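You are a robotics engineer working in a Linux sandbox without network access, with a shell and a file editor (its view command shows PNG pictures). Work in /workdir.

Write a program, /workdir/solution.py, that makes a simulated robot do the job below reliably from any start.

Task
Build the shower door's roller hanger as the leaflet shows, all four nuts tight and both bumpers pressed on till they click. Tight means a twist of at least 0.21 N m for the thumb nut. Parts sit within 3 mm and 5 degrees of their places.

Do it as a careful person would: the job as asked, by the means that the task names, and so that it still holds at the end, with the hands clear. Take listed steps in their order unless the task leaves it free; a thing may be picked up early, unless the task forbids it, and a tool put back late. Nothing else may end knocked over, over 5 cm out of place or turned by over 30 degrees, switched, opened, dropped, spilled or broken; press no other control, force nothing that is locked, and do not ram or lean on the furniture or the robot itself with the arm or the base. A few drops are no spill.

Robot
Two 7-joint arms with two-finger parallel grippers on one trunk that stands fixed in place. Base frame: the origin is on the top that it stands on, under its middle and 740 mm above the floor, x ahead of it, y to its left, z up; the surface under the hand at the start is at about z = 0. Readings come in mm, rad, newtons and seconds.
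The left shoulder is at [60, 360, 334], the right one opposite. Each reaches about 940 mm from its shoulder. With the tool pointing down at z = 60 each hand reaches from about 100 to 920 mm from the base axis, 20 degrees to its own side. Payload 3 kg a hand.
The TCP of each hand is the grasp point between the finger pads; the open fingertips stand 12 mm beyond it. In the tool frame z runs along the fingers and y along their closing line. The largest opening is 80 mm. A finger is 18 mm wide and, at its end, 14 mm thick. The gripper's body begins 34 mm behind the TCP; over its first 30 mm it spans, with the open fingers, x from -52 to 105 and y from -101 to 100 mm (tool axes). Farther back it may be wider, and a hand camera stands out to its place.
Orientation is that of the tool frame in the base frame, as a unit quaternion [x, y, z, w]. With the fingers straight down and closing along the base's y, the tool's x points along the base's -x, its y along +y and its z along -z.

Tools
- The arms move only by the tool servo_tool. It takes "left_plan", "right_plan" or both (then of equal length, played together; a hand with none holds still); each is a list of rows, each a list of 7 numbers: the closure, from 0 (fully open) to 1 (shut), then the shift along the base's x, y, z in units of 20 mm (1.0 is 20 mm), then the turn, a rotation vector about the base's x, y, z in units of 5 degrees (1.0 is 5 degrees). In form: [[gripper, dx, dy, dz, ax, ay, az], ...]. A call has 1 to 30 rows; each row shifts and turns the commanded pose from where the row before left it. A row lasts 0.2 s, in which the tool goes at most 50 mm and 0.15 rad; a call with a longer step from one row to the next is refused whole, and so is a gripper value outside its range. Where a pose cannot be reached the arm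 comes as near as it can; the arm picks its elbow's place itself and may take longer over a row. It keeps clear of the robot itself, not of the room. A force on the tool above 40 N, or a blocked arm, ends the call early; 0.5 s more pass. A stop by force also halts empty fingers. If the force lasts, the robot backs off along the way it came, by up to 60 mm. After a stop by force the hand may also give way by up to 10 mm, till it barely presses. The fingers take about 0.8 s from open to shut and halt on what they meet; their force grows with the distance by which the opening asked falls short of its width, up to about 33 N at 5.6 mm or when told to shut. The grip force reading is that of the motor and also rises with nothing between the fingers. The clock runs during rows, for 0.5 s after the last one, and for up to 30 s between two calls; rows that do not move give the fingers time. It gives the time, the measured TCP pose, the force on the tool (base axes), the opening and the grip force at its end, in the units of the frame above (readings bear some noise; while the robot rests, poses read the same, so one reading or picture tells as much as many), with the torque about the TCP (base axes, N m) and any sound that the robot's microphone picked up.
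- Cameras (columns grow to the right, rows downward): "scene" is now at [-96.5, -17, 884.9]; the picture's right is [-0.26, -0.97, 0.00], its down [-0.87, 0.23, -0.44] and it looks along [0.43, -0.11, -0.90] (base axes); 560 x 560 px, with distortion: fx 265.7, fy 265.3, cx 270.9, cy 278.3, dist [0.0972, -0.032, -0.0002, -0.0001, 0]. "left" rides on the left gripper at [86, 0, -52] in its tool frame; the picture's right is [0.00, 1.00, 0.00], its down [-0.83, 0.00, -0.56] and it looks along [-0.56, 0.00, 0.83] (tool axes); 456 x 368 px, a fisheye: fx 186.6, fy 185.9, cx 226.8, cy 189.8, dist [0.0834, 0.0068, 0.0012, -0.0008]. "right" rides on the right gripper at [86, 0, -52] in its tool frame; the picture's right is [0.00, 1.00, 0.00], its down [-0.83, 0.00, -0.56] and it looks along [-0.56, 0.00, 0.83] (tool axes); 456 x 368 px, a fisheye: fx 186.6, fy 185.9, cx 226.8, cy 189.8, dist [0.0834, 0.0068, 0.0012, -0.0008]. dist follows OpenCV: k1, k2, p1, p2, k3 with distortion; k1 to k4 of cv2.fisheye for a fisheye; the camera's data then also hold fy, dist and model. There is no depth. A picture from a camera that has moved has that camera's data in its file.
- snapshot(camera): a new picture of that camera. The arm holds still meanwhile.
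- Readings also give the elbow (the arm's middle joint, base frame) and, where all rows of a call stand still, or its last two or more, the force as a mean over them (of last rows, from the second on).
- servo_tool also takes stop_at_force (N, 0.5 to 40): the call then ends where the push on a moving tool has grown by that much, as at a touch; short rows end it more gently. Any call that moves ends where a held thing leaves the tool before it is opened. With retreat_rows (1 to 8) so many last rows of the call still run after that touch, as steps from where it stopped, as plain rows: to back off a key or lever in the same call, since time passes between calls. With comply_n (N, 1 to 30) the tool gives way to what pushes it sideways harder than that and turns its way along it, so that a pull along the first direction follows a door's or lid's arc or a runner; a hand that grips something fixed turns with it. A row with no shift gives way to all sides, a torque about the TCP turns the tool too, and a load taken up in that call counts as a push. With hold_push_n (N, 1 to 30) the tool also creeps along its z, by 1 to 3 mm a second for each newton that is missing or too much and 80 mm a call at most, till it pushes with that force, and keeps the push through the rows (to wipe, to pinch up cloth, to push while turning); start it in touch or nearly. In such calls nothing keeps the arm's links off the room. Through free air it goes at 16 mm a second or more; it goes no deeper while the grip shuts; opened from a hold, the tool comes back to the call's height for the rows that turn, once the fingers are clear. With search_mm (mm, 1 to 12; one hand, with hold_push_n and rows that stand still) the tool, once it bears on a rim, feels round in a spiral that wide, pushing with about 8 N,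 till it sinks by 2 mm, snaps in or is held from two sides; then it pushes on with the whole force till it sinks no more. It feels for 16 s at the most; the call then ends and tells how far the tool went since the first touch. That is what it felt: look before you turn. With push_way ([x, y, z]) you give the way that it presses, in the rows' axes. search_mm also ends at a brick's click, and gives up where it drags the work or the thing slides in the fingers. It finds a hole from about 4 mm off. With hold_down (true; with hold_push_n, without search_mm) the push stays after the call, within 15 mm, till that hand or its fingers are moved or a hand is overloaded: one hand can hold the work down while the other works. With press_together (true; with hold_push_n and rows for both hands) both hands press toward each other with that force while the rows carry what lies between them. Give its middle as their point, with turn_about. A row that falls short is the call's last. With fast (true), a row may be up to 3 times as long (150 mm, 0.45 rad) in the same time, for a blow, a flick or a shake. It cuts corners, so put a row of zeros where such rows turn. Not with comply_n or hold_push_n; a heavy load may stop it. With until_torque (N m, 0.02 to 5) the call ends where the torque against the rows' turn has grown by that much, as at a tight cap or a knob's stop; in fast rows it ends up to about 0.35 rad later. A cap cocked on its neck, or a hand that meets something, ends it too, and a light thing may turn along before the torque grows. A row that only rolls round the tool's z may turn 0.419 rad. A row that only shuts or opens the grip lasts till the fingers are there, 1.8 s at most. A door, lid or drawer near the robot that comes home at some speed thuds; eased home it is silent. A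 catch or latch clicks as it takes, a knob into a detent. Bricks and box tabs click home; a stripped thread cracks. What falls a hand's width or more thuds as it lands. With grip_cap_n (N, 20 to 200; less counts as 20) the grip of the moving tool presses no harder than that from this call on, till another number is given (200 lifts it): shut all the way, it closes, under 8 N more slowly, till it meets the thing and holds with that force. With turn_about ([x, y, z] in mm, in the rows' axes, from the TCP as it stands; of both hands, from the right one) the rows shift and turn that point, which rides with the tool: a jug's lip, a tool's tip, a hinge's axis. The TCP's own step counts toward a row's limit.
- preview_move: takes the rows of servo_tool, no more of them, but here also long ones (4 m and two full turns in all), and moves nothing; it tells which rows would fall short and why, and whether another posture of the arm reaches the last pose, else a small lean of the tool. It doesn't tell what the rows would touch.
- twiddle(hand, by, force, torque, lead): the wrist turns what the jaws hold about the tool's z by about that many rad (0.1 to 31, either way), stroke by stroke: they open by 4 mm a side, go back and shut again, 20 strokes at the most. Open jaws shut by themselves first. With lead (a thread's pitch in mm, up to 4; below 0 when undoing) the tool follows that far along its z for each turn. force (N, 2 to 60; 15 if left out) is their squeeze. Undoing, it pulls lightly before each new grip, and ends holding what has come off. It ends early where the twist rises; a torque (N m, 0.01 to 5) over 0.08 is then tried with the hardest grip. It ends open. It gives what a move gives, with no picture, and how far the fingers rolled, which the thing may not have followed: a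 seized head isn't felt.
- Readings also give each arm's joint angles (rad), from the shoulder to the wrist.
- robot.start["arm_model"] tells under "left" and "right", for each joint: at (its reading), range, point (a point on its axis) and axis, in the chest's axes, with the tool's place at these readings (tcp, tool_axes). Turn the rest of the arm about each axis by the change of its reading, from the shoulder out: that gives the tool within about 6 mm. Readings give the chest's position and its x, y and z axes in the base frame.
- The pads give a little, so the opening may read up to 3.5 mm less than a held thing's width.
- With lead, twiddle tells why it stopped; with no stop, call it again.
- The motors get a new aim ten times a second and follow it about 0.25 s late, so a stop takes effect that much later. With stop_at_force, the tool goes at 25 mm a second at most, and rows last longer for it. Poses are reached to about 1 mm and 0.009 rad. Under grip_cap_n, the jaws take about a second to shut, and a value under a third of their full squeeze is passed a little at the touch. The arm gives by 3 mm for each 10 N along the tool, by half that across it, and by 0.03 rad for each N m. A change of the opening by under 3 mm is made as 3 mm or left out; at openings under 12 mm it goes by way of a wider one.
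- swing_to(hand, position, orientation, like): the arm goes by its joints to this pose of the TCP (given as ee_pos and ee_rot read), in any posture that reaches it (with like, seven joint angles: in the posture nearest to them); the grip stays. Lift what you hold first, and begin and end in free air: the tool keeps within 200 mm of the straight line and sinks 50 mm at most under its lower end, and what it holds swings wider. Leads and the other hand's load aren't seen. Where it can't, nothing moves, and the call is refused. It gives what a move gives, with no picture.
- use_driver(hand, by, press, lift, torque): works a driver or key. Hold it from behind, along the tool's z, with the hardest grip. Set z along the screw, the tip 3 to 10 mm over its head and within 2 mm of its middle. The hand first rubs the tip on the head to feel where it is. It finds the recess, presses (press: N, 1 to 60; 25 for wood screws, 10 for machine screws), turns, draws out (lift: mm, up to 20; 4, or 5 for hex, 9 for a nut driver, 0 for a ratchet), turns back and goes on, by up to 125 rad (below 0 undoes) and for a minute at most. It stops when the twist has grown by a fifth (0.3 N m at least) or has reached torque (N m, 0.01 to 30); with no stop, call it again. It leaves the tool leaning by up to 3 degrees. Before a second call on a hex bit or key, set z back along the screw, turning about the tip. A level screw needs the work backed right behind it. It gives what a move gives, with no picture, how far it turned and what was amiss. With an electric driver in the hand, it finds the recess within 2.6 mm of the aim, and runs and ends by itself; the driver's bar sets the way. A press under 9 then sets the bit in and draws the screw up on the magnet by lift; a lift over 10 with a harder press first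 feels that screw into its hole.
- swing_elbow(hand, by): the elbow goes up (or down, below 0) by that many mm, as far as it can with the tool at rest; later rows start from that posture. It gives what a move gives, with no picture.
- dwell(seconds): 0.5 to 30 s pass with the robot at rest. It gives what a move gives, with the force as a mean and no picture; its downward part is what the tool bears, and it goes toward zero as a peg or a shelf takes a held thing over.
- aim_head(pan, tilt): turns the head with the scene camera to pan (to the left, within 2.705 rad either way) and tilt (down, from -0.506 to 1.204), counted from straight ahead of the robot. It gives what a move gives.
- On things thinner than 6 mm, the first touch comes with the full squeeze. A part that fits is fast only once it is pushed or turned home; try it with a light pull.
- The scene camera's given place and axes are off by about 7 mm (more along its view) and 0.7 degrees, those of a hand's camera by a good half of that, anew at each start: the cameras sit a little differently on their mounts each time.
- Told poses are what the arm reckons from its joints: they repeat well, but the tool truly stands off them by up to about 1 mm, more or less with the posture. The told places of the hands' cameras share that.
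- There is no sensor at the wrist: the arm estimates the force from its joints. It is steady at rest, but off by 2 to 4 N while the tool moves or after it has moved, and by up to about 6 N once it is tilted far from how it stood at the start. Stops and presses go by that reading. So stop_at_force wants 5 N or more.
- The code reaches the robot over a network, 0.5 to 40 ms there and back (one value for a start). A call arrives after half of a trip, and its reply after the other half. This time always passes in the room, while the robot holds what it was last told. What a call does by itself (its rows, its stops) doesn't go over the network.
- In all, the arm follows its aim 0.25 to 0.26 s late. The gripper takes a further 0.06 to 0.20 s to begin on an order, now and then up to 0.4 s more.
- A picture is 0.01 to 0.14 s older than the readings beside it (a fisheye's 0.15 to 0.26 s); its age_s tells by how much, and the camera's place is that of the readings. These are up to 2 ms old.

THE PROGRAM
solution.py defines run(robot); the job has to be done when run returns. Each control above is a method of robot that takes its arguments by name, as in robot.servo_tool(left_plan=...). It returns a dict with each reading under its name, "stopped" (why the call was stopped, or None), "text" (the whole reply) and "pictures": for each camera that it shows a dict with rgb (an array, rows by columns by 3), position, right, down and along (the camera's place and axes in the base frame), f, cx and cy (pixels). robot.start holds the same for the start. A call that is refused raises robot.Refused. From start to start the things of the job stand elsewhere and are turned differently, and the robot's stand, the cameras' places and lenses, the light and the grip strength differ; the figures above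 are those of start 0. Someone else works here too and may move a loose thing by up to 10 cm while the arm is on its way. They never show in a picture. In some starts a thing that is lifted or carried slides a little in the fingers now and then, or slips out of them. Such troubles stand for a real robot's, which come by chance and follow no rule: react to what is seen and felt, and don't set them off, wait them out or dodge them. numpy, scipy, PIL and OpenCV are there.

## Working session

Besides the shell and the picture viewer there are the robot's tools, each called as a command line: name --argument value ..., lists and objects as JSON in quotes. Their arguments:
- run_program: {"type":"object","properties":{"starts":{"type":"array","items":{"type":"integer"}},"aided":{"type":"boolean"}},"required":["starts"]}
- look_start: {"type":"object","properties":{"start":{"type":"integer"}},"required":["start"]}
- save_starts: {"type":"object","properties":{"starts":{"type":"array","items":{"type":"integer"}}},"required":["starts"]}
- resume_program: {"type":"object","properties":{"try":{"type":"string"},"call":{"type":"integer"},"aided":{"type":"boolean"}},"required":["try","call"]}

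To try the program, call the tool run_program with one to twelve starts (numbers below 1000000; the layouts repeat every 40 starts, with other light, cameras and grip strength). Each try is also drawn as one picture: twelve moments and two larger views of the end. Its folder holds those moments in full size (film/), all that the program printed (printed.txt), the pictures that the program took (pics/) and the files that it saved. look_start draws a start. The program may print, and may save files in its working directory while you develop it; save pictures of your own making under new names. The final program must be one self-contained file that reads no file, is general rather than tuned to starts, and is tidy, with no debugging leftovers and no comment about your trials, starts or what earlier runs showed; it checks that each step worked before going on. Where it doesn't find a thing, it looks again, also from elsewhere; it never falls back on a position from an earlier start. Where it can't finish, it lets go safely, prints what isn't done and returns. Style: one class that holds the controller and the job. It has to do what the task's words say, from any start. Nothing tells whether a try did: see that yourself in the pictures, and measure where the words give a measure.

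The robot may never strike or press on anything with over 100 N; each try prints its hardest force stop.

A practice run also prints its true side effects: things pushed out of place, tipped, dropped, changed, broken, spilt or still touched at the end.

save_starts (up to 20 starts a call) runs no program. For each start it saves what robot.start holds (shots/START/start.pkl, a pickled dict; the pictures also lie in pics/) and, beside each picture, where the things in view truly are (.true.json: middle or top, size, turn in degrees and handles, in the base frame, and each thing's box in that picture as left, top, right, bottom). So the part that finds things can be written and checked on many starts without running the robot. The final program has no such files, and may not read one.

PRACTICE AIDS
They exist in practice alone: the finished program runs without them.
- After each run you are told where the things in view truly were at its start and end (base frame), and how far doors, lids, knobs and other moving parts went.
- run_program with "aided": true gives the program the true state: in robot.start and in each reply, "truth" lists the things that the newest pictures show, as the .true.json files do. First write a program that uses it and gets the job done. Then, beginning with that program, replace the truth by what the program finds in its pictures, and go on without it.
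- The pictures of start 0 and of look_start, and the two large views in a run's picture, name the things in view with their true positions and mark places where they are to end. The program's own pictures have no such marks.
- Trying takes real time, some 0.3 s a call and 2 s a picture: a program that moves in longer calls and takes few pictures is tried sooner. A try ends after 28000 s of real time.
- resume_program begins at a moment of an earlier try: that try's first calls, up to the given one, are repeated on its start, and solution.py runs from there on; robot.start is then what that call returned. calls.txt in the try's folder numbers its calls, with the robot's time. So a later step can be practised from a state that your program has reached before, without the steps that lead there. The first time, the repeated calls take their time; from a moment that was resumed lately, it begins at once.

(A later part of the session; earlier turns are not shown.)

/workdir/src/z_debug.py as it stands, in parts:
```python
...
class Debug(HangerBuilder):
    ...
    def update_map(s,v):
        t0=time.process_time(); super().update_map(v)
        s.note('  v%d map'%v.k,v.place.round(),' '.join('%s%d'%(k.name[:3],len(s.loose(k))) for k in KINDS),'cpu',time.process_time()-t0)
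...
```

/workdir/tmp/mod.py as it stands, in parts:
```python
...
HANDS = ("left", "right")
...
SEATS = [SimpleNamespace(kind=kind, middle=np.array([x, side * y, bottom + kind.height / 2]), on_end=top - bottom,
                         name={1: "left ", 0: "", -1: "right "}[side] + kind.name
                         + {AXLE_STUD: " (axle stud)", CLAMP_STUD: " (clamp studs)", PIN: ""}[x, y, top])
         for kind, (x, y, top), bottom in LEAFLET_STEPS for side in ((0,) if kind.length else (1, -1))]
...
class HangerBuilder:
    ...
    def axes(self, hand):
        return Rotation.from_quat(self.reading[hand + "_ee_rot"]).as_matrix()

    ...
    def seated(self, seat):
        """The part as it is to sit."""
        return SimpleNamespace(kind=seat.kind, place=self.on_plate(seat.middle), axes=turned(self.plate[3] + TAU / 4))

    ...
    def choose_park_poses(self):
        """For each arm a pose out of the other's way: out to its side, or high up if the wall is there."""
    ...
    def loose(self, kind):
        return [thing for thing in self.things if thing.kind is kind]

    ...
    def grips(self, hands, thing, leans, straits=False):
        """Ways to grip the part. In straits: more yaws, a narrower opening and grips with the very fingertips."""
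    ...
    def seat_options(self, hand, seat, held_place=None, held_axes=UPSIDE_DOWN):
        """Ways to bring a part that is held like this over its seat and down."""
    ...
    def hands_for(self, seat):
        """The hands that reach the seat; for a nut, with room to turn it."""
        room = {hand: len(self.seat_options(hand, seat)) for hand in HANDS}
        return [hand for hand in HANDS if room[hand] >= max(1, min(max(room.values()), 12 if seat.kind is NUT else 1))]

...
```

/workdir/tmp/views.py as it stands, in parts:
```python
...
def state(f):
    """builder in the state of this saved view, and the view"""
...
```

run_program --starts '[0,1,2,3,4,5,7,12,18,19,22,28]' --aided true

```text
start 0: the program ran to its end; ended at 1030 s after 725 calls; force stops 0; side effects: none; picture: runs/019_start0/film.png
truly, at the start (base frame, mm): gasket strip middle [325.0, -281.0, 14.0], turned -91.0 degrees; clamp bar middle [395.0, -283.0, 15.0], turned -91.0 degrees; axle bush middle [465.0, 257.0, 10.0], turned -117.0 degrees; door roller middle [423.0, 183.0, 8.0], turned 113.0 degrees; thick washer middle [435.0, 107.0, 21.0], turned -84.0 degrees; pane sleeve middle [414.0, 282.0, 5.0], turned 167.0 degrees; axle bush middle [237.0, 57.0, 10.0], turned -16.0 degrees; door roller middle [197.0, -107.0, 8.0], turned 2.0 degrees; thick washer middle [441.0, 47.0, 21.0], turned -84.0 degrees; pane sleeve middle [268.0, 146.0, 5.0], turned -109.0 degrees; thumb nut middle [327.0, -389.0, 6.0], turned 104.0 degrees; thumb nut middle [465.0, -104.0, 6.0], turned -98.0 degrees; end bumper middle [201.0, -277.0, 9.0], turned 81.0 degrees; thumb nut middle [206.0, -469.0, 6.0], turned 0.0 degrees; thumb nut middle [110.0, -103.0, 6.0], turned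 -27.0 degrees; end bumper middle [234.0, -221.0, 9.0], turned 51.0 degrees
truly, at the end (base frame, mm): gasket strip middle [295.0, -50.0, 10.0], turned -91.0 degrees; clamp bar middle [295.0, -52.0, 25.0], turned -91.0 degrees; door roller middle [355.0, 18.0, 19.0], turned 68.0 degrees; thick washer middle [356.0, 18.0, 30.0], turned -101.0 degrees; door roller middle [354.0, -121.0, 19.0], turned -13.0 degrees; thick washer middle [354.0, -122.0, 30.0], turned -159.0 degrees; thumb nut middle [296.0, -6.0, 34.0], turned 66.0 degrees; thumb nut middle [356.0, 18.0, 39.0], turned -114.0 degrees; end bumper middle [294.0, -154.0, 19.0], turned -103.0 degrees; thumb nut middle [295.0, -96.0, 34.0], turned 52.0 degrees; thumb nut middle [354.0, -122.0, 39.0], turned -44.0 degrees; end bumper middle [297.0, 52.0, 19.0], turned 123.0 degrees
The roller hanger is built.
t 1030.0 calls 725 previews 61 looks 96 cpu 43

start 1: the program ran to its end; ended at 1753 s after 1278 calls; force stops 0; side effects: none; picture: runs/019_start1/film.png
truly, at the start (base frame, mm): gasket strip middle [277.0, -218.0, 14.0], turned -86.0 degrees; clamp bar middle [347.0, -212.0, 15.0], turned -86.0 degrees; axle bush middle [381.0, 536.0, 10.0], turned 113.0 degrees; door roller middle [197.0, 212.0, 8.0], turned 1.0 degrees; thick washer middle [406.0, 398.0, 21.0], turned -74.0 degrees; pane sleeve middle [307.0, 261.0, 5.0], turned 124.0 degrees; axle bush middle [279.0, 410.0, 10.0], turned 114.0 degrees; door roller middle [513.0, 346.0, 8.0], turned -92.0 degrees; thick washer middle [423.0, 341.0, 21.0], turned -74.0 degrees; pane sleeve middle [478.0, 279.0, 5.0], turned -61.0 degrees; thumb nut middle [446.0, 122.0, 6.0], turned 148.0 degrees; thumb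 nut middle [191.0, -217.0, 6.0], turned 135.0 degrees; end bumper middle [196.0, -114.0, 9.0], turned -146.0 degrees; thumb nut middle [197.0, 24.0, 6.0], turned 92.0 degrees; thumb nut middle [484.0, 17.0, 6.0], turned -157.0 degrees; end bumper middle [68.0, -87.0, 9.0], turned -79.0 degrees
truly, at the end (base frame, mm): gasket strip middle [293.0, 102.0, 10.0], turned -90.0 degrees; clamp bar middle [293.0, 102.0, 25.0], turned -90.0 degrees; door roller middle [353.0, 32.0, 19.0], turned -15.0 degrees; thick washer middle [352.0, 31.0, 30.0], turned -104.0 degrees; pane sleeve middle [293.0, 57.0, 17.0], turned 132.0 degrees; door roller middle [352.0, 172.0, 19.0], turned -122.0 degrees; thick washer middle [352.0, 172.0, 30.0], turned -129.0 degrees; thumb nut middle [353.0, 171.0, 39.0], turned 111.0 degrees; thumb nut middle [293.0, 57.0, 34.0], turned 75.0 degrees; end bumper middle [202.0, -41.0, 11.0], turned -111.0 degrees; thumb nut middle [294.0, 147.0, 34.0], turned 55.0 degrees; thumb nut middle [352.0, 32.0, 39.0], turned -161.0 degrees; end bumper middle [204.0, -85.0, 11.0], turned -59.0 degrees; plate rest middle [312.0, -215.0, 6.0], turned -86.0 degrees; hanger plate middle [326.0, 102.0, 22.0], turned -90.0 degrees
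Trouble: the bush slipped out of the fingers.
Trouble: the bush slipped out of the fingers.
Trouble: the gasket (clamp studs) is not seen in its seat.
Trouble: the sleeve slipped out of the fingers.
Trouble: the left nut (clamp studs) does not tighten.
Trouble: no bumper can be reached.
Trouble: the bumper cannot be taken upright.
CAP at left bumper
t 1753.0 calls 1279 previews 119 looks 147 cpu 85

start 2: the program ran to its end; ended at 1396 s after 990 calls; force stops 0; side effects: none; picture: runs/019_start2/film.png
truly, at the start (base frame, mm): gasket strip middle [326.0, -278.0, 14.0], turned -77.0 degrees; clamp bar middle [395.0, -262.0, 15.0], turned -77.0 degrees; axle bush middle [236.0, 424.0, 10.0], turned 21.0 degrees; door roller middle [424.0, 232.0, 8.0], turned 129.0 degrees; thick washer middle [360.0, 364.0, 21.0], turned -53.0 degrees; pane sleeve middle [92.0, 208.0, 5.0], turned 115.0 degrees; axle bush middle [311.0, 454.0, 10.0], turned -43.0 degrees; door roller middle [153.0, 130.0, 8.0], turned 79.0 degrees; thick washer middle [397.0, 316.0, 21.0], turned -53.0 degrees; thumb nut middle [167.0, -123.0, 6.0], turned -59.0 degrees; thumb nut middle [319.0, -128.0, 6.0], turned 107.0 degrees; end bumper middle [198.0, -252.0, 9.0], turned 143.0 degrees; thumb nut middle [430.0, -121.0, 6.0], turned 176.0 degrees; thumb nut middle [455.0, 48.0, 6.0], turned -35.0 degrees; end bumper middle [222.0, -180.0, 9.0], turned 19.0 degrees; leaflet middle [621.0, 127.0, 133.0], turned -88.0 degrees
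truly, at the end (base frame, mm): gasket strip middle [293.0, 50.0, 10.0], turned -93.0 degrees; clamp bar middle [293.0, 50.0, 25.0], turned -93.0 degrees; door roller middle [356.0, 116.0, 19.0], turned 112.0 degrees; thick washer middle [349.0, -23.0, 30.0], turned -69.0 degrees; door roller middle [349.0, -23.0, 19.0], turned 63.0 degrees; thick washer middle [356.0, 116.0, 30.0], turned 4.0 degrees; thumb nut middle [291.0, 5.0, 34.0], turned -117.0 degrees; thumb nut middle [296.0, 95.0, 34.0], turned 27.0 degrees; end bumper middle [288.0, -53.0, 19.0], turned -37.0 degrees; thumb nut middle [356.0, 117.0, 39.0], turned 108.0 degrees; thumb nut middle [349.0, -23.0, 39.0], turned -49.0 degrees; end bumper middle [299.0, 153.0, 19.0], turned -30.0 degrees
Trouble: the gasket (clamp studs) is not seen in its seat.
Trouble: the right sleeve (clamp studs) does not go on.
Trouble: the bumper cannot be taken upright.
The roller hanger is built.
t 1396.3 calls 990 previews 92 looks 128 cpu 59

start 3: the program ran to its end; ended at 1750 s after 1113 calls; force stops 0; side effects: none; picture: runs/019_start3/film.png
truly, at the start (base frame, mm): gasket strip middle [344.0, -148.0, 14.0], turned -118.0 degrees; clamp bar middle [406.0, -181.0, 15.0], turned -118.0 degrees; axle bush middle [383.0, 274.0, 10.0], turned 143.0 degrees; door roller middle [75.0, 85.0, 8.0], turned 134.0 degrees; thick washer middle [264.0, 388.0, 21.0], turned -58.0 degrees; pane sleeve middle [413.0, 498.0, 5.0], turned -76.0 degrees; axle bush middle [170.0, 136.0, 10.0], turned -73.0 degrees; door roller middle [317.0, 573.0, 8.0], turned 54.0 degrees; thick washer middle [295.0, 337.0, 21.0], turned -58.0 degrees; pane sleeve middle [202.0, 248.0, 5.0], turned 145.0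 degrees; thumb nut middle [254.0, -90.0, 6.0], turned -7.0 degrees; thumb nut middle [156.0, 29.0, 6.0], turned -71.0 degrees; end bumper middle [449.0, -77.0, 9.0], turned -94.0 degrees; thumb nut middle [261.0, -242.0, 6.0], turned 71.0 degrees; thumb nut middle [396.0, 50.0, 6.0], turned -119.0 degrees; end bumper middle [120.0, -68.0, 9.0], turned -96.0 degrees
truly, at the end (base frame, mm): gasket strip middle [248.0, 101.0, 10.0], turned -91.0 degrees; door roller middle [306.0, 32.0, 19.0], turned 148.0 degrees; thick washer middle [306.0, 31.0, 30.0], turned 16.0 degrees; pane sleeve middle [200.0, -161.0, 5.0], turned -15.0 degrees; door roller middle [307.0, 171.0, 19.0], turned -21.0 degrees; thick washer middle [309.0, 170.0, 30.0], turned 0.0 degrees; pane sleeve middle [202.0, 248.0, 5.0], turned 145.0 degrees; thumb nut middle [306.0, 31.0, 39.0], turned -23.0 degrees; thumb nut middle [156.0, 29.0, 6.0], turned -71.0 degrees; thumb nut middle [261.0, -242.0, 6.0], turned 71.0 degrees; thumb nut middle [308.0, 171.0, 39.0], turned -46.0 degrees; end bumper middle [120.0, -68.0, 9.0], turned -96.0 degrees; plate rest middle [375.0, -164.0, 6.0], turned -118.0 degrees; hanger plate middle [281.0, 101.0, 22.0], turned -91.0 degrees
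Trouble: the nut slipped out of the fingers.
Trouble: the nut slipped out of the fingers.
Trouble: the gasket (clamp studs) is not seen in its seat.
Trouble: the sleeve cannot be taken upright.
Trouble: the sleeve cannot be taken upright.
Trouble: the sleeve slipped out of the fingers.
Trouble: the sleeve cannot be taken upright.
CAP at left sleeve (clamp studs)
t 1750.2 calls 1114 previews 129 looks 161 cpu 183

start 4: the program ran to its end; ended at 1750 s after 1295 calls; force stops 2, the hardest at 40 N; side effects: none; picture: runs/019_start4/film.png
truly, at the start (base frame, mm): gasket strip middle [337.0, -242.0, 14.0], turned -80.0 degrees; clamp bar middle [406.0, -230.0, 15.0], turned -80.0 degrees; door roller middle [225.0, 243.0, 8.0], turned 54.0 degrees; thick washer middle [351.0, 372.0, 21.0], turned -125.0 degrees; pane sleeve middle [363.0, 438.0, 5.0], turned -137.0 degrees; axle bush middle [403.0, 114.0, 10.0], turned 95.0 degrees; door roller middle [14.0, 144.0, 8.0], turned 116.0 degrees; thick washer middle [317.0, 323.0, 21.0], turned -125.0 degrees; pane sleeve middle [289.0, 432.0, 5.0], turned -30.0 degrees; thumb nut middle [194.0, -116.0, 6.0], turned 81.0 degrees; thumb nut middle [106.0, -73.0, 6.0], turned 153.0 degrees; end bumper middle [325.0, -101.0, 9.0], turned -76.0 degrees; thumb nut middle [164.0, 78.0, 6.0], turned -84.0 degrees; thumb nut middle [493.0, -203.0, 6.0], turned 1.0 degrees; end bumper middle [160.0, 19.0, 9.0], turned -49.0 degrees; leaflet middle [582.0, 95.0, 133.0], turned -92.0 degrees
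truly, at the end (base frame, mm): gasket strip middle [247.0, 52.0, 10.0], turned -93.0 degrees; clamp bar middle [246.0, 51.0, 25.0], turned -94.0 degrees; door roller middle [310.0, 118.0, 19.0], turned 111.0 degrees; door roller middle [301.0, -22.0, 19.0], turned 67.0 degrees; thumb nut middle [301.0, -22.0, 39.0], turned 40.0 degrees; thumb nut middle [244.0, 6.0, 34.0], turned 153.0 degrees; end bumper middle [201.0, -199.0, 11.0], turned -28.0 degrees; thumb nut middle [250.0, 96.0, 34.0], turned -25.0 degrees; thumb nut middle [310.0, 117.0, 39.0], turned 52.0 degrees; end bumper middle [160.0, 19.0, 9.0], turned -49.0 degrees; plate rest middle [371.0, -236.0, 6.0], turned -80.0 degrees; hanger plate middle [280.0, 49.0, 22.0], turned -94.0 degrees
Trouble: the bumper cannot be taken upright.
Trouble: the bumper cannot be taken upright.
Trouble: the bumper cannot be taken upright.
Trouble: the bumper cannot be taken upright.
CAP at left bumper
t 1750.4 calls 1296 previews 132 looks 193 cpu 121

start 5: the program ran to its end; ended at 289 s after 213 calls; force stops 0; side effects: none; picture: runs/019_start5/film.png
truly, at the start (base frame, mm): gasket strip middle [361.0, -254.0, 14.0], turned -70.0 degrees; clamp bar middle [427.0, -230.0, 15.0], turned -70.0 degrees; axle bush middle [184.0, -172.0, 10.0], turned 124.0 degrees; door roller middle [490.0, -44.0, 8.0], turned -15.0 degrees; thick washer middle [421.0, 256.0, 21.0], turned -74.0 degrees; pane sleeve middle [197.0, 99.0, 5.0], turned -56.0 degrees; axle bush middle [463.0, 142.0, 10.0], turned 91.0 degrees; door roller middle [365.0, 399.0, 8.0], turned 23.0 degrees; thick washer middle [437.0, 198.0, 21.0], turned -74.0 degrees; pane sleeve middle [453.0, 50.0, 5.0], turned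 -143.0 degrees; thumb nut middle [157.0, -286.0, 6.0], turned -55.0 degrees; thumb nut middle [200.0, -7.0, 6.0], turned -80.0 degrees; end bumper middle [503.0, -108.0, 9.0], turned -130.0 degrees; thumb nut middle [264.0, -341.0, 6.0], turned -47.0 degrees; thumb nut middle [145.0, -221.0, 6.0], turned -85.0 degrees; end bumper middle [372.0, -356.0, 9.0], turned 124.0 degrees
truly, at the end (base frame, mm): gasket strip middle [361.0, -254.0, 14.0], turned -70.0 degrees; clamp bar middle [427.0, -230.0, 15.0], turned -70.0 degrees; axle bush middle [356.0, 70.0, 18.0], turned 124.0 degrees; door roller middle [490.0, -44.0, 8.0], turned -15.0 degrees; thick washer middle [421.0, 256.0, 21.0], turned -74.0 degrees; pane sleeve middle [197.0, 99.0, 5.0], turned -56.0 degrees; axle bush middle [485.0, 65.0, 9.0], turned -132.0 degrees; door roller middle [365.0, 399.0, 8.0], turned 23.0 degrees; thick washer middle [437.0, 198.0, 21.0], turned -74.0 degrees; pane sleeve middle [453.0, 50.0, 5.0], turned -143.0 degrees; thumb nut middle [157.0, -286.0, 6.0], turned -55.0 degrees; thumb nut middle [200.0, -7.0, 6.0], turned -80.0 degrees; end bumper middle [503.0, -108.0, 9.0], turned -130.0 degrees; thumb nut middle [264.0, -341.0, 6.0], turned -47.0 degrees; thumb nut middle [145.0, -221.0, 6.0], turned -85.0 degrees; end bumper middle [372.0, -356.0, 9.0], turned 124.0 degrees
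Trouble: the bush slipped out of the fingers.
Trouble: no bush can be reached.
Trouble: no bush can be reached.
Trouble: no bush can be reached.
Trouble: no bush can be reached.
Trouble: no bush can be reached.
Trouble: no bush can be reached.
Trouble: no bush can be reached.
Trouble: no bush can be reached.
Trouble: no bush can be reached.
Trouble: no bush can be reached.
Giving up: a step failed again and again. Not done: right bush (axle stud), left roller (axle stud), right roller (axle stud), left washer (axle stud), right washer (axle stud), left nut (axle stud), right nut (axle stud), gasket (clamp studs), left sleeve (clamp studs), right sleeve (clamp studs), clamp bar (clamp studs), left nut (clamp studs), right nut (clamp studs), left bumper, right bumper.
t 288.9 calls 213 previews 42 looks 39 cpu 34

start 7: the program ran to its end; ended at 1430 s after 928 calls; force stops 1, the hardest at 40 N; side effects: none; picture: runs/019_start7/film.png
truly, at the start (base frame, mm): gasket strip middle [301.0, -252.0, 14.0], turned -116.0 degrees; clamp bar middle [364.0, -282.0, 15.0], turned -116.0 degrees; axle bush middle [383.0, 231.0, 10.0], turned 94.0 degrees; door roller middle [208.0, 240.0, 8.0], turned 73.0 degrees; thick washer middle [477.0, 292.0, 21.0], turned -66.0 degrees; pane sleeve middle [168.0, 115.0, 5.0], turned 43.0 degrees; axle bush middle [469.0, 382.0, 10.0], turned 58.0 degrees; door roller middle [447.0, 95.0, 8.0], turned 35.0 degrees; thick washer middle [502.0, 237.0, 21.0], turned -66.0 degrees; pane sleeve middle [421.0, 311.0, 5.0], turned 32.0 degrees; thumb nut middle [451.0, 6.0, 6.0], turned 77.0 degrees; thumb nut middle [510.0, -155.0, 6.0], turned 120.0 degrees; end bumper middle [194.0, -190.0, 9.0], turned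 -177.0 degrees; thumb nut middle [140.0, -227.0, 6.0], turned 163.0 degrees; thumb nut middle [522.0, -63.0, 6.0], turned -81.0 degrees; end bumper middle [83.0, -213.0, 9.0], turned -42.0 degrees
truly, at the end (base frame, mm): gasket strip middle [294.0, 50.0, 10.0], turned -92.0 degrees; clamp bar middle [294.0, 51.0, 25.0], turned -92.0 degrees; door roller middle [351.0, -21.0, 19.0], turned 26.0 degrees; door roller middle [356.0, 118.0, 19.0], turned 4.0 degrees; thick washer middle [351.0, -21.0, 30.0], turned 24.0 degrees; thumb nut middle [357.0, 118.0, 39.0], turned 32.0 degrees; thumb nut middle [351.0, -22.0, 39.0], turned -167.0 degrees; end bumper middle [299.0, 154.0, 19.0], turned 31.0 degrees; thumb nut middle [293.0, 6.0, 34.0], turned 96.0 degrees; thumb nut middle [297.0, 96.0, 34.0], turned -122.0 degrees; end bumper middle [83.0, -213.0, 9.0], turned -42.0 degrees
Trouble: the clamp bar slipped out of the fingers.
Trouble: the nut slipped out of the fingers.
Trouble: the left bumper is not seen in its seat.
Trouble: no bumper can be reached.
Trouble: no bumper can be reached.
Trouble: no bumper can be reached.
Trouble: no bumper can be reached.
Trouble: no bumper can be reached.
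Trouble: no bumper can be reached.
Trouble: no bumper can be reached.
Trouble: no bumper can be reached.
Trouble: no bumper can be reached.
Trouble: no bumper can be reached.
Giving up: a step failed again and again. Not done: right bumper.
t 1429.8 calls 928 previews 108 looks 128 cpu 70

start 12: the program ran to its end; ended at 1342 s after 1012 calls; force stops 0; side effects: none; picture: runs/019_start12/film.png
truly, at the start (base frame, mm): gasket strip middle [343.0, -189.0, 14.0], turned -68.0 degrees; clamp bar middle [408.0, -163.0, 15.0], turned -68.0 degrees; axle bush middle [446.0, 283.0, 10.0], turned 19.0 degrees; door roller middle [161.0, -81.0, 8.0], turned 72.0 degrees; thick washer middle [336.0, 316.0, 21.0], turned -64.0 degrees; pane sleeve middle [253.0, 400.0, 5.0], turned -134.0 degrees; axle bush middle [485.0, 454.0, 10.0], turned -152.0 degrees; door roller middle [441.0, 374.0, 8.0], turned 46.0 degrees; thick washer middle [362.0, 262.0, 21.0], turned -64.0 degrees; pane sleeve middle [228.0, 280.0, 5.0], turned 152.0 degrees; thumb nut middle [259.0, -366.0, 6.0], turned 125.0 degrees; thumb nut middle [93.0, 2.0, 6.0], turned -66.0 degrees; end bumper middle [260.0, -260.0, 9.0], turned 47.0 degrees; thumb nut middle [42.0, -250.0, 6.0], turned -129.0 degrees; thumb nut middle [432.0, -302.0, 6.0], turned -43.0 degrees; end bumper middle [247.0, -106.0, 9.0], turned -86.0 degrees
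truly, at the end (base frame, mm): gasket strip middle [248.0, 51.0, 10.0], turned -91.0 degrees; clamp bar middle [247.0, 50.0, 25.0], turned -91.0 degrees; door roller middle [305.0, -19.0, 19.0], turned 117.0 degrees; thick washer middle [306.0, -20.0, 30.0], turned -7.0 degrees; door roller middle [308.0, 121.0, 19.0], turned 31.0 degrees; thick washer middle [308.0, 120.0, 30.0], turned -110.0 degrees; thumb nut middle [306.0, -20.0, 39.0], turned 15.0 degrees; thumb nut middle [249.0, 96.0, 34.0], turned -11.0 degrees; end bumper middle [260.0, -260.0, 9.0], turned 47.0 degrees; thumb nut middle [42.0, -250.0, 6.0], turned -129.0 degrees; thumb nut middle [308.0, 120.0, 39.0], turned -174.0 degrees; end bumper middle [247.0, -106.0, 9.0], turned -86.0 degrees
Trouble: no nut can be reached.
Trouble: the left nut (clamp studs) does not tighten.
Trouble: no nut can be reached.
Trouble: no nut can be reached.
Trouble: no nut can be reached.
Trouble: no nut can be reached.
Trouble: no nut can be reached.
Trouble: no nut can be reached.
Trouble: no nut can be reached.
Trouble: no nut can be reached.
Trouble: no nut can be reached.
Trouble: no nut can be reached.
Giving up: a step failed again and again. Not done: right nut (clamp studs), left bumper, right bumper.
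t 1341.7 calls 1012 previews 83 looks 106 cpu 79

start 18: the program ran to its end; ended at 1465 s after 987 calls; force stops 0; side effects: none; picture: runs/019_start18/film.png
truly, at the start (base frame, mm): gasket strip middle [336.0, -285.0, 14.0], turned -123.0 degrees; clamp bar middle [395.0, -323.0, 15.0], turned -123.0 degrees; axle bush middle [393.0, 442.0, 10.0], turned 85.0 degrees; door roller middle [176.0, 43.0, 8.0], turned 161.0 degrees; thick washer middle [418.0, 233.0, 21.0], turned -68.0 degrees; pane sleeve middle [510.0, 128.0, 5.0], turned 60.0 degrees; axle bush middle [241.0, 354.0, 10.0], turned -24.0 degrees; door roller middle [335.0, 273.0, 8.0], turned -125.0 degrees; thick washer middle [440.0, 177.0, 21.0], turned -68.0 degrees; pane sleeve middle [245.0, 209.0, 5.0], turned -100.0 degrees; thumb nut middle [515.0, -121.0, 6.0], turned -105.0 degrees; thumb nut middle [251.0, 114.0, 6.0], turned 144.0 degrees; end bumper middle [154.0, -169.0, 9.0], turned 178.0 degrees; thumb nut middle [184.0, -341.0, 6.0], turned -109.0 degrees; thumb nut middle [221.0, -110.0, 6.0], turned 84.0 degrees; end bumper middle [115.0, -109.0, 9.0], turned -103.0 degrees
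truly, at the end (base frame, mm): gasket strip middle [295.0, -43.0, 10.0], turned -93.0 degrees; clamp bar middle [296.0, -44.0, 25.0], turned -93.0 degrees; door roller middle [352.0, -117.0, 19.0], turned 99.0 degrees; thick washer middle [351.0, -116.0, 30.0], turned -86.0 degrees; door roller middle [358.0, 23.0, 19.0], turned -67.0 degrees; thick washer middle [358.0, 23.0, 30.0], turned 2.0 degrees; thumb nut middle [298.0, 1.0, 34.0], turned -128.0 degrees; thumb nut middle [358.0, 23.0, 39.0], turned -161.0 degrees; end bumper middle [301.0, 59.0, 19.0], turned -164.0 degrees; thumb nut middle [294.0, -89.0, 34.0], turned 169.0 degrees; thumb nut middle [351.0, -117.0, 39.0], turned 65.0 degrees; end bumper middle [291.0, -147.0, 19.0], turned -48.0 degrees
Trouble: the fingers do not get down round the nut.
Trouble: the fingers do not get down round the nut.
Trouble: the bumper cannot be taken upright.
The roller hanger is built.
t 1465.3 calls 987 previews 98 looks 134 cpu 79

start 19: the program ran to its end; ended at 1408 s after 942 calls; force stops 0; side effects: none; picture: runs/019_start19/film.png
truly, at the start (base frame, mm): gasket strip middle [299.0, -358.0, 14.0], turned -111.0 degrees; clamp bar middle [364.0, -384.0, 15.0], turned -111.0 degrees; axle bush middle [162.0, 290.0, 10.0], turned 178.0 degrees; door roller middle [120.0, 86.0, 8.0], turned 28.0 degrees; thick washer middle [463.0, 146.0, 21.0], turned -83.0 degrees; pane sleeve middle [495.0, 206.0, 5.0], turned 114.0 degrees; axle bush middle [462.0, 15.0, 10.0], turned 41.0 degrees; door roller middle [360.0, 374.0, 8.0], turned 161.0 degrees; thick washer middle [470.0, 86.0, 21.0], turned -83.0 degrees; pane sleeve middle [298.0, 357.0, 5.0], turned 44.0 degrees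; thumb nut middle [296.0, 130.0, 6.0], turned -35.0 degrees; thumb nut middle [140.0, -202.0, 6.0], turned -93.0 degrees; end bumper middle [156.0, -135.0, 9.0], turned -101.0 degrees; thumb nut middle [226.0, -279.0, 6.0], turned -2.0 degrees; thumb nut middle [465.0, -72.0, 6.0], turned 12.0 degrees; end bumper middle [234.0, -165.0, 9.0], turned -80.0 degrees
truly, at the end (base frame, mm): gasket strip middle [293.0, -46.0, 10.0], turned 88.0 degrees; clamp bar middle [294.0, -46.0, 25.0], turned 87.0 degrees; door roller middle [350.0, -119.0, 19.0], turned 83.0 degrees; door roller middle [355.0, 22.0, 19.0], turned 99.0 degrees; thumb nut middle [356.0, 21.0, 39.0], turned 12.0 degrees; thumb nut middle [296.0, -2.0, 34.0], turned -114.0 degrees; end bumper middle [290.0, -150.0, 19.0], turned 88.0 degrees; thumb nut middle [292.0, -92.0, 34.0], turned -46.0 degrees; thumb nut middle [350.0, -119.0, 39.0], turned 41.0 degrees; end bumper middle [296.0, 58.0, 24.0], turned 163.0 degrees
Trouble: the fingers do not get down round the bush.
Trouble: the gasket (clamp studs) is not seen in its seat.
Trouble: the left bumper did not click.
The roller hanger is built.
t 1407.7 calls 942 previews 101 looks 132 cpu 72

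start 22: the program ran to its end; ended at 1753 s after 1249 calls; force stops 1, the hardest at 40 N; side effects: none; picture: runs/019_start22/film.png
truly, at the start (base frame, mm): gasket strip middle [98.0, -182.0, 14.0], turned -130.0 degrees; clamp bar middle [152.0, -227.0, 15.0], turned -130.0 degrees; axle bush middle [612.0, 268.0, 10.0], turned 26.0 degrees; door roller middle [505.0, 149.0, 8.0], turned -68.0 degrees; thick washer middle [438.0, 52.0, 21.0], turned -127.0 degrees; pane sleeve middle [454.0, 331.0, 5.0], turned 65.0 degrees; axle bush middle [182.0, 165.0, 10.0], turned -111.0 degrees; door roller middle [323.0, 138.0, 8.0], turned 118.0 degrees; thick washer middle [402.0, 4.0, 21.0], turned -127.0 degrees; pane sleeve middle [271.0, 365.0, 5.0], turned 144.0 degrees; thumb nut middle [6.0, -188.0, 6.0], turned -13.0 degrees; thumb nut middle [-12.0, -95.0, 6.0], turned -12.0 degrees; end bumper middle [29.0, -141.0, 9.0], turned 83.0 degrees; thumb nut middle [288.0, -76.0, 6.0], turned -129.0 degrees; thumb nut middle [-112.0, 60.0, 6.0], turned -105.0 degrees; end bumper middle [11.0, 142.0, 9.0], turned -126.0 degrees
truly, at the end (base frame, mm): gasket strip middle [176.0, 37.0, 10.0], turned -135.0 degrees; clamp bar middle [175.0, 38.0, 25.0], turned -135.0 degrees; door roller middle [266.0, 45.0, 19.0], turned -97.0 degrees; thick washer middle [266.0, 44.0, 30.0], turned -142.0 degrees; door roller middle [167.0, -54.0, 19.0], turned 163.0 degrees; thick washer middle [167.0, -54.0, 30.0], turned 38.0 degrees; thumb nut middle [167.0, -54.0, 39.0], turned -110.0 degrees; thumb nut middle [207.0, 68.0, 34.0], turned 43.0 degrees; end bumper middle [29.0, -141.0, 9.0], turned 83.0 degrees; thumb nut middle [267.0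, 44.0, 39.0], turned -150.0 degrees; thumb nut middle [-112.0, 60.0, 6.0], turned -105.0 degrees; end bumper middle [11.0, 142.0, 9.0], turned -126.0 degrees; hanger plate middle [199.0, 13.0, 22.0], turned -135.0 degrees; plate rest middle [125.0, -205.0, 6.0], turned -130.0 degrees; peg block middle [420.0, 28.0, 12.0], turned -127.0 degrees; leaflet middle [450.0, -163.0, 133.0], turned -133.0 degrees
Trouble: the right arm was stopped on its way.
Trouble: no nut can be reached.
Trouble: the right nut (axle stud) does not tighten.
Trouble: the right nut (axle stud) does not tighten.
Trouble: no nut can be reached.
Trouble: no nut can be reached.
Trouble: no nut can be reached.
Trouble: no nut can be reached.
Trouble: no nut can be reached.
Trouble: no nut can be reached.
Trouble: no nut can be reached.
Trouble: no nut can be reached.
CAP at right nut (clamp studs)
t 1753.0 calls 1250 previews 96 looks 99 cpu 232

start 28: the program ran to its end; ended at 1505 s after 1035 calls; force stops 1, the hardest at 40 N; side effects: none; picture: runs/019_start28/film.png
truly, at the start (base frame, mm): gasket strip middle [339.0, -271.0, 14.0], turned -80.0 degrees; clamp bar middle [408.0, -259.0, 15.0], turned -80.0 degrees; axle bush middle [500.0, 242.0, 10.0], turned 112.0 degrees; door roller middle [96.0, 213.0, 8.0], turned -101.0 degrees; thick washer middle [366.0, 223.0, 21.0], turned -122.0 degrees; pane sleeve middle [136.0, 123.0, 5.0], turned -27.0 degrees; axle bush middle [459.0, 297.0, 10.0], turned -96.0 degrees; door roller middle [283.0, 418.0, 8.0], turned -180.0 degrees; thick washer middle [335.0, 172.0, 21.0], turned -122.0 degrees; pane sleeve middle [444.0, 74.0, 5.0], turned 33.0 degrees; thumb nut middle [375.0, 85.0, 6.0], turned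 122.0 degrees; thumb nut middle [482.0, -181.0, 6.0], turned -164.0 degrees; end bumper middle [448.0, -127.0, 9.0], turned 64.0 degrees; thumb nut middle [162.0, -84.0, 6.0], turned -4.0 degrees; thumb nut middle [489.0, -278.0, 6.0], turned 71.0 degrees; end bumper middle [100.0, -248.0, 9.0], turned 136.0 degrees
truly, at the end (base frame, mm): gasket strip middle [223.0, 9.0, 10.0], turned -101.0 degrees; clamp bar middle [222.0, 8.0, 25.0], turned -101.0 degrees; door roller middle [295.0, 66.0, 19.0], turned -53.0 degrees; thick washer middle [266.0, -72.0, 30.0], turned -134.0 degrees; door roller middle [267.0, -72.0, 19.0], turned -144.0 degrees; thick washer middle [295.0, 65.0, 30.0], turned -89.0 degrees; thumb nut middle [295.0, 65.0, 39.0], turned 99.0 degrees; thumb nut middle [232.0, 53.0, 34.0], turned 132.0 degrees; end bumper middle [244.0, 110.0, 19.0], turned 179.0 degrees; thumb nut middle [214.0, -35.0, 34.0], turned -35.0 degrees; thumb nut middle [266.0, -72.0, 39.0], turned 57.0 degrees; end bumper middle [100.0, -248.0, 9.0], turned 136.0 degrees
Trouble: row 1 steps farther than a row can; nothing moved.
Trouble: the hanger plate is not to be seen.
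Trouble: the hanger plate is not to be seen.
Trouble: the fingers did not close on the bumper.
Trouble: no bumper can be reached.
Trouble: no bumper can be reached.
Trouble: no bumper can be reached.
Trouble: no bumper can be reached.
Trouble: no bumper can be reached.
Trouble: no bumper can be reached.
Trouble: no bumper can be reached.
Trouble: no bumper can be reached.
Trouble: no bumper can be reached.
Trouble: no bumper can be reached.
Giving up: a step failed again and again. Not done: right bumper.
t 1504.8 calls 1035 previews 120 looks 145 cpu 97
```

```bash
cd /workdir; grep -h -A14 "===== left bumper" runs/019_start4/log.txt | head -0; awk '/===== left bumper/{f=1} f' runs/019_start4/log.txt | cut -c1-175 | head -70
```

```text
1062 #690 ===== left bumper
1068 #694   v89 map [ 324. -105.  144.] gas0 cla0 rol0 was0 bus0 sle0 nut0 bum2 cpu 0.52
1068 #694 seize left bumper [ 324.81 -101.43    8.36] axis [ 0.26 -0.96 -0.06] score 0.68 yaw/lean [-75.  42.]
1074 #699   width 14.4 [-5.02  0.    6.29]
1075 #701   v90 pick in hand: truth-belief (tool) [ 6.15 -0.34  4.69] tilt 91
1076 #702 set_down
1082 #706   v91 set_down in hand: truth-belief (tool) [ 6.27 -0.73  5.65] tilt 17
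1082 #706   v91 map [ 330. -104.   59.] gas0 cla0 rol0 was0 bus0 sle0 nut0 bum1 cpu 0.02
1087 #712   v92 map [350. -93.  59.] gas0 cla0 rol0 was0 bus0 sle0 nut0 bum2 cpu 0.94
1092 #716   v93 map [297. -99. 115.] gas0 cla0 rol0 was0 bus0 sle0 nut0 bum2 cpu 0.46
1092 #716 seize left bumper [ 244.53 -158.99   11.  ] axis [0. 0. 1.] score 0.66 yaw/lean [-135.    0.]
1098 #722   width 14.5 [0.19 0.   8.7 ]
1099 #724   v94 pick in hand: truth-belief (tool) [ 0.96 -0.43 -0.9 ] tilt 1
1101 #725 set_down
1104 #729   v95 set_down in hand: truth-belief (tool) [ 1.93 -0.79 -0.5 ] tilt 1
1104 #729   v95 map [238. -75. 116.] gas0 cla0 rol0 was0 bus0 sle0 nut0 bum1 cpu 0.1
1110 #735   v96 map [238. -75. 115.] gas0 cla0 rol0 was0 bus0 sle0 nut0 bum2 cpu 0.29
1114 #739   v97 map [195. -88. 115.] gas0 cla0 rol0 was0 bus0 sle0 nut0 bum2 cpu 0.59
1114 #739 seize left bumper [ 241.13 -159.55   11.  ] axis [0. 0. 1.] score 0.64 yaw/lean [-60.   0.]
1121 #745   width 14.7 [-0.2   0.    7.29]
1122 #747   v98 pick in hand: truth-belief (tool) [2.05 0.45 0.01] tilt 0
1123 #748 set_down
1127 #752   v99 set_down in hand: truth-belief (tool) [ 2.27 -0.62 -0.39] tilt 1
1127 #752   v99 map [ 164. -122.  113.] gas0 cla0 rol0 was0 bus0 sle0 nut0 bum1 cpu 0.44
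1133 #758   v100 map [ 165. -121.  114.] gas0 cla0 rol0 was0 bus0 sle0 nut0 bum2 cpu 0.42
1137 #762   v101 map [ 155. -164.  115.] gas0 cla0 rol0 was0 bus0 sle0 nut0 bum2 cpu 0.59
1137 #762 seize left bumper [ 240.18 -159.47   11.  ] axis [0. 0. 1.] score 0.63 yaw/lean [0. 0.]
1141 #765   width 14.5 [0.85 0.   8.2 ]
1142 #767   v102 pick in hand: truth-belief (tool) [ 1.08 -0.09 -1.  ] tilt 0
1144 #768 set_down
1146 #772   v103 set_down in hand: truth-belief (tool) [ 1.27 -0.1  -1.3 ] tilt 0
1146 #772   v103 map [ 117. -165.  115.] gas0 cla0 rol0 was0 bus0 sle0 nut0 bum1 cpu 0.32
1152 #778   v104 map [ 116. -164.  115.] gas0 cla0 rol0 was0 bus0 sle0 nut0 bum2 cpu 0.46
1158 #782   v105 map [196. -75. 115.] gas0 cla0 rol0 was0 bus0 sle0 nut0 bum2 cpu 0.39
1158 #782 seize left bumper [ 198.4  -161.13   11.  ] axis [0. 0. 1.] score 0.66 yaw/lean [-90.   0.]
1162 #786   width 14.5 [-0.24 -0.    7.6 ]
1163 #788   v106 pick in hand: truth-belief (tool) [ 1.13 -0.58 -0.9 ] tilt 0
1165 #789 set_down
1168 #793   v107 set_down in hand: truth-belief (tool) [ 1.01 -0.24 -0.6 ] tilt 0
1168 #793   v107 map [239. -86. 115.] gas0 cla0 rol0 was0 bus0 sle0 nut0 bum1 cpu 0.09
1174 #799   v108 map [239. -85. 114.] gas0 cla0 rol0 was0 bus0 sle0 nut0 bum2 cpu 0.37
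1177 #803   v109 map [ 270. -115.  116.] gas0 cla0 rol0 was0 bus0 sle0 nut0 bum2 cpu 0.41
1177 #803 seize left bumper [ 198.24 -159.02   11.  ] axis [0. 0. 1.] score 0.68 yaw/lean [-150.    0.]
1184 #809   width 14.7 [ 1.03 -0.    8.1 ]
1185 #811   v110 pick in hand: truth-belief (tool) [ 1.27  0.04 -0.6 ] tilt 1
1186 #812 set_down
1190 #816   v111 set_down in hand: truth-belief (tool) [ 0.6 -0.1 -0.6] tilt 1
1190 #816   v111 map [ 285. -158.  114.] gas0 cla0 rol0 was0 bus0 sle0 nut0 bum1 cpu 0.61
1196 #822   v112 map [ 284. -157.  114.] gas0 cla0 rol0 was0 bus0 sle0 nut0 bum2 cpu 0.76
1196 #822 MISHAP the bumper cannot be taken upright
1203 #829   v113 map [ 203. -157.  218.] gas0 cla0 rol0 was0 bus0 sle0 nut0 bum2 cpu 2.0
1203 #829 ===== left bumper
1230 #837 on stud left bumper 0.09 [ 0.8  0.8 -1. ] 0.5
1233 #841 on stud left bumper 0.09 [0.  0.8 2.5] 0.06
1255 #849   v116 map [154. -87. 113.] gas0 cla0 rol0 was0 bus0 sle0 nut0 bum2 cpu 0.53
1255 #849 seize left bumper [ 202.   -159.79   11.  ] axis [0. 0. 1.] score 0.63 yaw/lean [-60.   0.]
1262 #855   width 14.5 [-0.64  0.    8.7 ]
1263 #857   v117 pick in hand: truth-belief (tool) [ 1.15 -0.53 -0.9 ] tilt 0
1264 #858 set_down
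1268 #862   v118 set_down in hand: truth-belief (tool) [ 1.31 -0.81 -0.9 ] tilt 0
1268 #862   v118 map [200. -85. 115.] gas0 cla0 rol0 was0 bus0 sle0 nut0 bum1 cpu 0.08
1274 #868   v119 map [200. -84. 115.] gas0 cla0 rol0 was0 bus0 sle0 nut0 bum2 cpu 0.39
1278 #872   v120 map [ 231. -114.  115.] gas0 cla0 rol0 was0 bus0 sle0 nut0 bum2 cpu 0.45
1278 #872 seize left bumper [ 159.43 -158.95   11.  ] axis [0. 0. 1.] score 0.7 yaw/lean [-150.    0.]
1285 #878   width 14.5 [ 0.18 -0.    8.1 ]
1286 #880   v121 pick in hand: truth-belief (tool) [ 0.97 -0.57  0.  ] tilt 1
1287 #881 set_down
1290 #885   v122 set_down in hand: truth-belief (tool) [ 1.4   0.39 -0.89] tilt 0
1290 #885   v122 map [ 325. -158.  115.] gas0 cla0 rol0 was0 bus0 sle0 nut0 bum1 cpu 0.75
1297 #891   v123 map [ 326. -156.  114.] gas0 cla0 rol0 was0 bus0 sle0 nut0 bum2 cpu 1.01
```

```bash
cd /workdir/tmp; cat > t1.py <<'E'
from views import *
for f in ['019_start4/v096_set_down']+[x[14:-4] for r in ('019_start1','019_start2','019_start18','019_start3') for x in sorted(glob.glob('/workdir/runs/'+r+'/v*_set_down.pkl'))[-3:-2]]:
    b,v=state('/workdir/runs/'+f+'.pkl'); b.choose_park_poses(); b.update_map(v); seat=SEATS[len(b.done)]
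    print(f,seat.name,b.seated(seat).place,'hands',b.hands_for(seat),{h:len(b.seat_options(h,seat)) for h in HANDS})
    for t in b.loose(seat.kind):
        print('  ',t.place,t.axes[:,2],{h:(len(b.grips([h],t,[0.0])),min([o.cost for o in b.grips([h],t,[0.0])],default=0)) for h in HANDS})
E
python3 t1.py; cd ..; for s in 1 2 18; do echo == $s; awk '/===== left bumper/{f=1} f' runs/019_start$s/log.txt | grep "seize\|MISHAP\|preview\|=====" | cut -c1-135 | head -14; done;  awk '/===== left sleeve/{f=1} f' runs/019_start3/log.txt | grep "seize\|MISHAP\|preview\|=====" | cut -c1-135 | head -14
```

```text
019_start4/v096_set_down left bumper [253.   153.57  18.78] hands ['right'] {'left': 0, 'right': 18}
   [ 240.49 -159.43   11.  ] [0. 0. 1.] {'left': (22, np.float64(0.09014553705112302)), 'right': (0, 0)}
   [159.32  19.05   8.36] [ 0.65 -0.76 -0.06] {'left': (2, np.float64(27.101532537640047)), 'right': (1, np.float64(25.819474032206557))}
019_start1/v143_set_down left bumper [293.59 204.99  18.61] hands ['right'] {'left': 0, 'right': 20}
   [ 67.92 -85.78   8.36] [ 0.16 -0.99 -0.06] {'left': (0, 0), 'right': (0, 0)}
019_start2/v117_set_down right bumper [287.01 -53.26  18.83] hands ['left', 'right'] {'left': 17, 'right': 18}
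   [ 241.41 -162.79    8.36] [ 0.    1.   -0.06] {'left': (2, np.float64(22.185201740906987)), 'right': (0, 0)}
019_start18/v118_set_down left bumper [300.7   59.9   19.33] hands ['left', 'right'] {'left': 20, 'right': 19}
   [ 158.86 -159.67    8.36] [ 0.86  0.51 -0.06] {'left': (2, np.float64(22.187604371150048)), 'right': (0, 0)}
   [189.61 138.88   8.36] [-0.96 -0.26 -0.06] {'left': (0, 0), 'right': (2, np.float64(22.515235264096177))}
019_start3/v157_set_down left sleeve (clamp studs) [248.31 146.78  17.15] hands ['right'] {'left': 0, 'right': 22}
   [ 199.56 -119.11    5.  ] [0. 0. 1.] {'left': (21, np.float64(0.099803853562387)), 'right': (0, 0)}
   [203.33 247.85   5.  ] [0. 0. 1.] {'left': (0, 0), 'right': (8, np.float64(5.340838732303523))}
== 1
1331 #965 ===== left bumper
1331 #966   preview left_ left hand would fall short: row 7, 8 (row 7: the arm would meet the other arm; short by 47.0 mm and 0.157 rad
1339 #975   preview left_ left hand would fall short: row 6, 7, 8 (row 6: the arm would meet the other arm; short by 33.0 mm and 0.419 
1341 #979 seize left bumper [ 196.34 -114.81    8.36] axis [-0.83 -0.55  0.06] score 0.62 yaw/lean [-146.4  -12. ]
1377 #1005 seize right bumper [207.01 -69.14   8.36] axis [ 0.41  0.91 -0.06] score 0.64 yaw/lean [66. 42.]
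1406 #1025   preview left_ left hand would fall short: row 27 (row 27: the arm would meet the other arm; short by 36.0 mm and 0.157 rad
1406 #1026   preview left_ left hand would fall short: row 27 (row 27: the arm would meet the other arm; short by 36.0 mm and 0.157 rad
1406 #1027   preview left_ left hand would fall short: row 27 (row 27: the arm would meet the other arm; short by 48.0 mm and 0.192 rad
1406 #1028   preview left_ left hand would fall short: row 27 (row 27: the arm would meet the other arm; short by 53.0 mm and 0.209 rad
1406 #1028 MISHAP no bumper can be reached
1421 #1035 ===== left bumper
1447 #1051 seize right bumper [202.59 -42.55  11.  ] axis [ 0.  0. -1.] score 0.56 yaw/lean [255. -25.]
1473 #1074 seize right bumper [ 206.43 -117.55    8.36] axis [ 0.    1.   -0.06] score 0.65 yaw/lean [90. 42.]
1503 #1100 seize right bumper [243.86 -79.2   10.2 ] axis [ 0.  0. -1.] score 0.72 yaw/lean [105.  42.]
== 2
1089 #749 ===== left bumper
1093 #753 seize left bumper [ 220.89 -180.25    8.36] axis [ 0.95  0.3  -0.06] score 0.73 yaw/lean [-162.6  -25. ]
1119 #773 seize left bumper [ 242.85 -162.9    11.  ] axis [0. 0. 1.] score 0.67 yaw/lean [-105.    0.]
1146 #796 ===== right bumper
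1146 #797   preview left_ left hand would fall short: row 12 (row 12: the arm would meet the robot's body; short by 27.0 mm and 0.0 rad
1154 #800   preview left_ left hand would fall short: row 24 (row 24: the arm would meet the robot's body; short by 24.0 mm and 0.0 rad
1154 #801   preview right right hand would fall short: row 20 (row 20: the arm would meet the robot's body; short by 10.0 mm and 0.0 ra
1161 #805 seize right bumper [ 197.51 -251.97    8.36] axis [-0.79  0.61  0.06] score 0.63 yaw/lean [-37.56  50.  ]
1183 #826 seize right bumper [ 242.46 -160.17    8.36] axis [-1.    0.03 -0.06] score 0.59 yaw/lean [-1.44 30.  ]
1220 #852 seize left bumper [ 281.65 -159.75    8.36] axis [-0.86 -0.5  -0.06] score 0.65 yaw/lean [30.  0.]
1258 #878 seize right bumper [ 237.58 -160.79    8.36] axis [-1.    0.02 -0.06] score 0.62 yaw/lean [-0.96 15.  ]
1296 #904 seize left bumper [ 323.79 -164.59    8.36] axis [-0.89 -0.45 -0.06] score 0.64 yaw/lean [26.64  0.  ]
1321 #927 seize left bumper [ 241.48 -163.61    8.36] axis [ 0.02  1.   -0.06] score 0.72 yaw/lean [-90.96 -25.  ]
1342 #946 MISHAP the bumper cannot be taken upright
== 18
1121 #735 ===== left bumper
1129 #739 seize left bumper [ 153.92 -168.47    8.36] axis [-1.    0.04 -0.06] score 0.6 yaw/lean [-2.4  0. ]
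1150 #762 seize left bumper [199.09 -39.49   8.36] axis [-0.87  0.48 -0.06] score 0.63 yaw/lean [-29.04  15.  ]
1170 #783 seize left bumper [200.46   0.71   8.36] axis [-0.86  0.5  -0.06] score 0.6 yaw/lean [-30.   0.]
1223 #814 seize right bumper [169.04 -44.39   8.36] axis [ 0.96  0.28 -0.06] score 0.66 yaw/lean [16.44 42.  ]
1270 #842 seize left bumper [ 114.83 -109.42    8.36] axis [-0.22 -0.97 -0.06] score 0.63 yaw/lean [-102.6   15. ]
1298 #865 seize left bumper [ 160.02 -118.65    8.36] axis [ 0.02 -1.   -0.06] score 0.69 yaw/lean [-269.04  -12.  ]
1316 #881 MISHAP the bumper cannot be taken upright
1325 #888 ===== left bumper
1348 #903 seize right bumper [201.92 115.6   11.  ] axis [0. 0. 1.] score 0.67 yaw/lean [120.   0.]
1374 #926 ===== right bumper
1394 #934 seize left bumper [ 159.5  -159.28    8.36] axis [ 0.84  0.53 -0.06] score 0.66 yaw/lean [32.4 42. ]
1428 #961 seize left bumper [ 162.43 -155.99   11.  ] axis [0. 0. 1.] score 0.66 yaw/lean [-120.    0.]
759 #524 ===== left sleeve (clamp studs)
779 #532 seize left sleeve [414.24 498.3    5.  ] axis [0. 0. 1.] score 0.71 yaw/lean [75. 15.]
830 #560 seize left sleeve [ 200.12 -160.35    5.  ] axis [0. 0. 1.] score 0.65 yaw/lean [0. 0.]
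874 #587 seize left sleeve [ 200.12 -159.17    5.  ] axis [0. 0. 1.] score 0.66 yaw/lean [-60.   0.]
916 #611 seize left sleeve [ 199.47 -159.3     5.  ] axis [0. 0. 1.] score 0.66 yaw/lean [-150.    0.]
956 #638 seize left sleeve [ 202.58 -118.97    5.  ] axis [0. 0. 1.] score 0.64 yaw/lean [0. 0.]
998 #665 seize left sleeve [ 198.82 -120.02    5.  ] axis [0. 0. 1.] score 0.64 yaw/lean [-90.   0.]
1018 #684 MISHAP the sleeve cannot be taken upright
1024 #691 ===== left sleeve (clamp studs)
1084 #712 seize left sleeve [ 240.09 -119.5     5.  ] axis [0. 0. 1.] score 0.64 yaw/lean [0. 0.]
1127 #739 seize left sleeve [ 198.25 -119.31    5.  ] axis [0. 0. 1.] score 0.67 yaw/lean [-150.    0.]
1178 #767 seize left sleeve [ 201.42 -159.71    5.  ] axis [0. 0. 1.] score 0.64 yaw/lean [-30.   0.]
1217 #791 seize left sleeve [ 239.3  -120.03    5.  ] axis [0. 0. 1.] score 0.63 yaw/lean [-60.   0.]
1265 #819 seize left sleeve [ 239.13 -119.37    5.  ] axis [0. 0. 1.] score 0.66 yaw/lean [-150.    0.]
```

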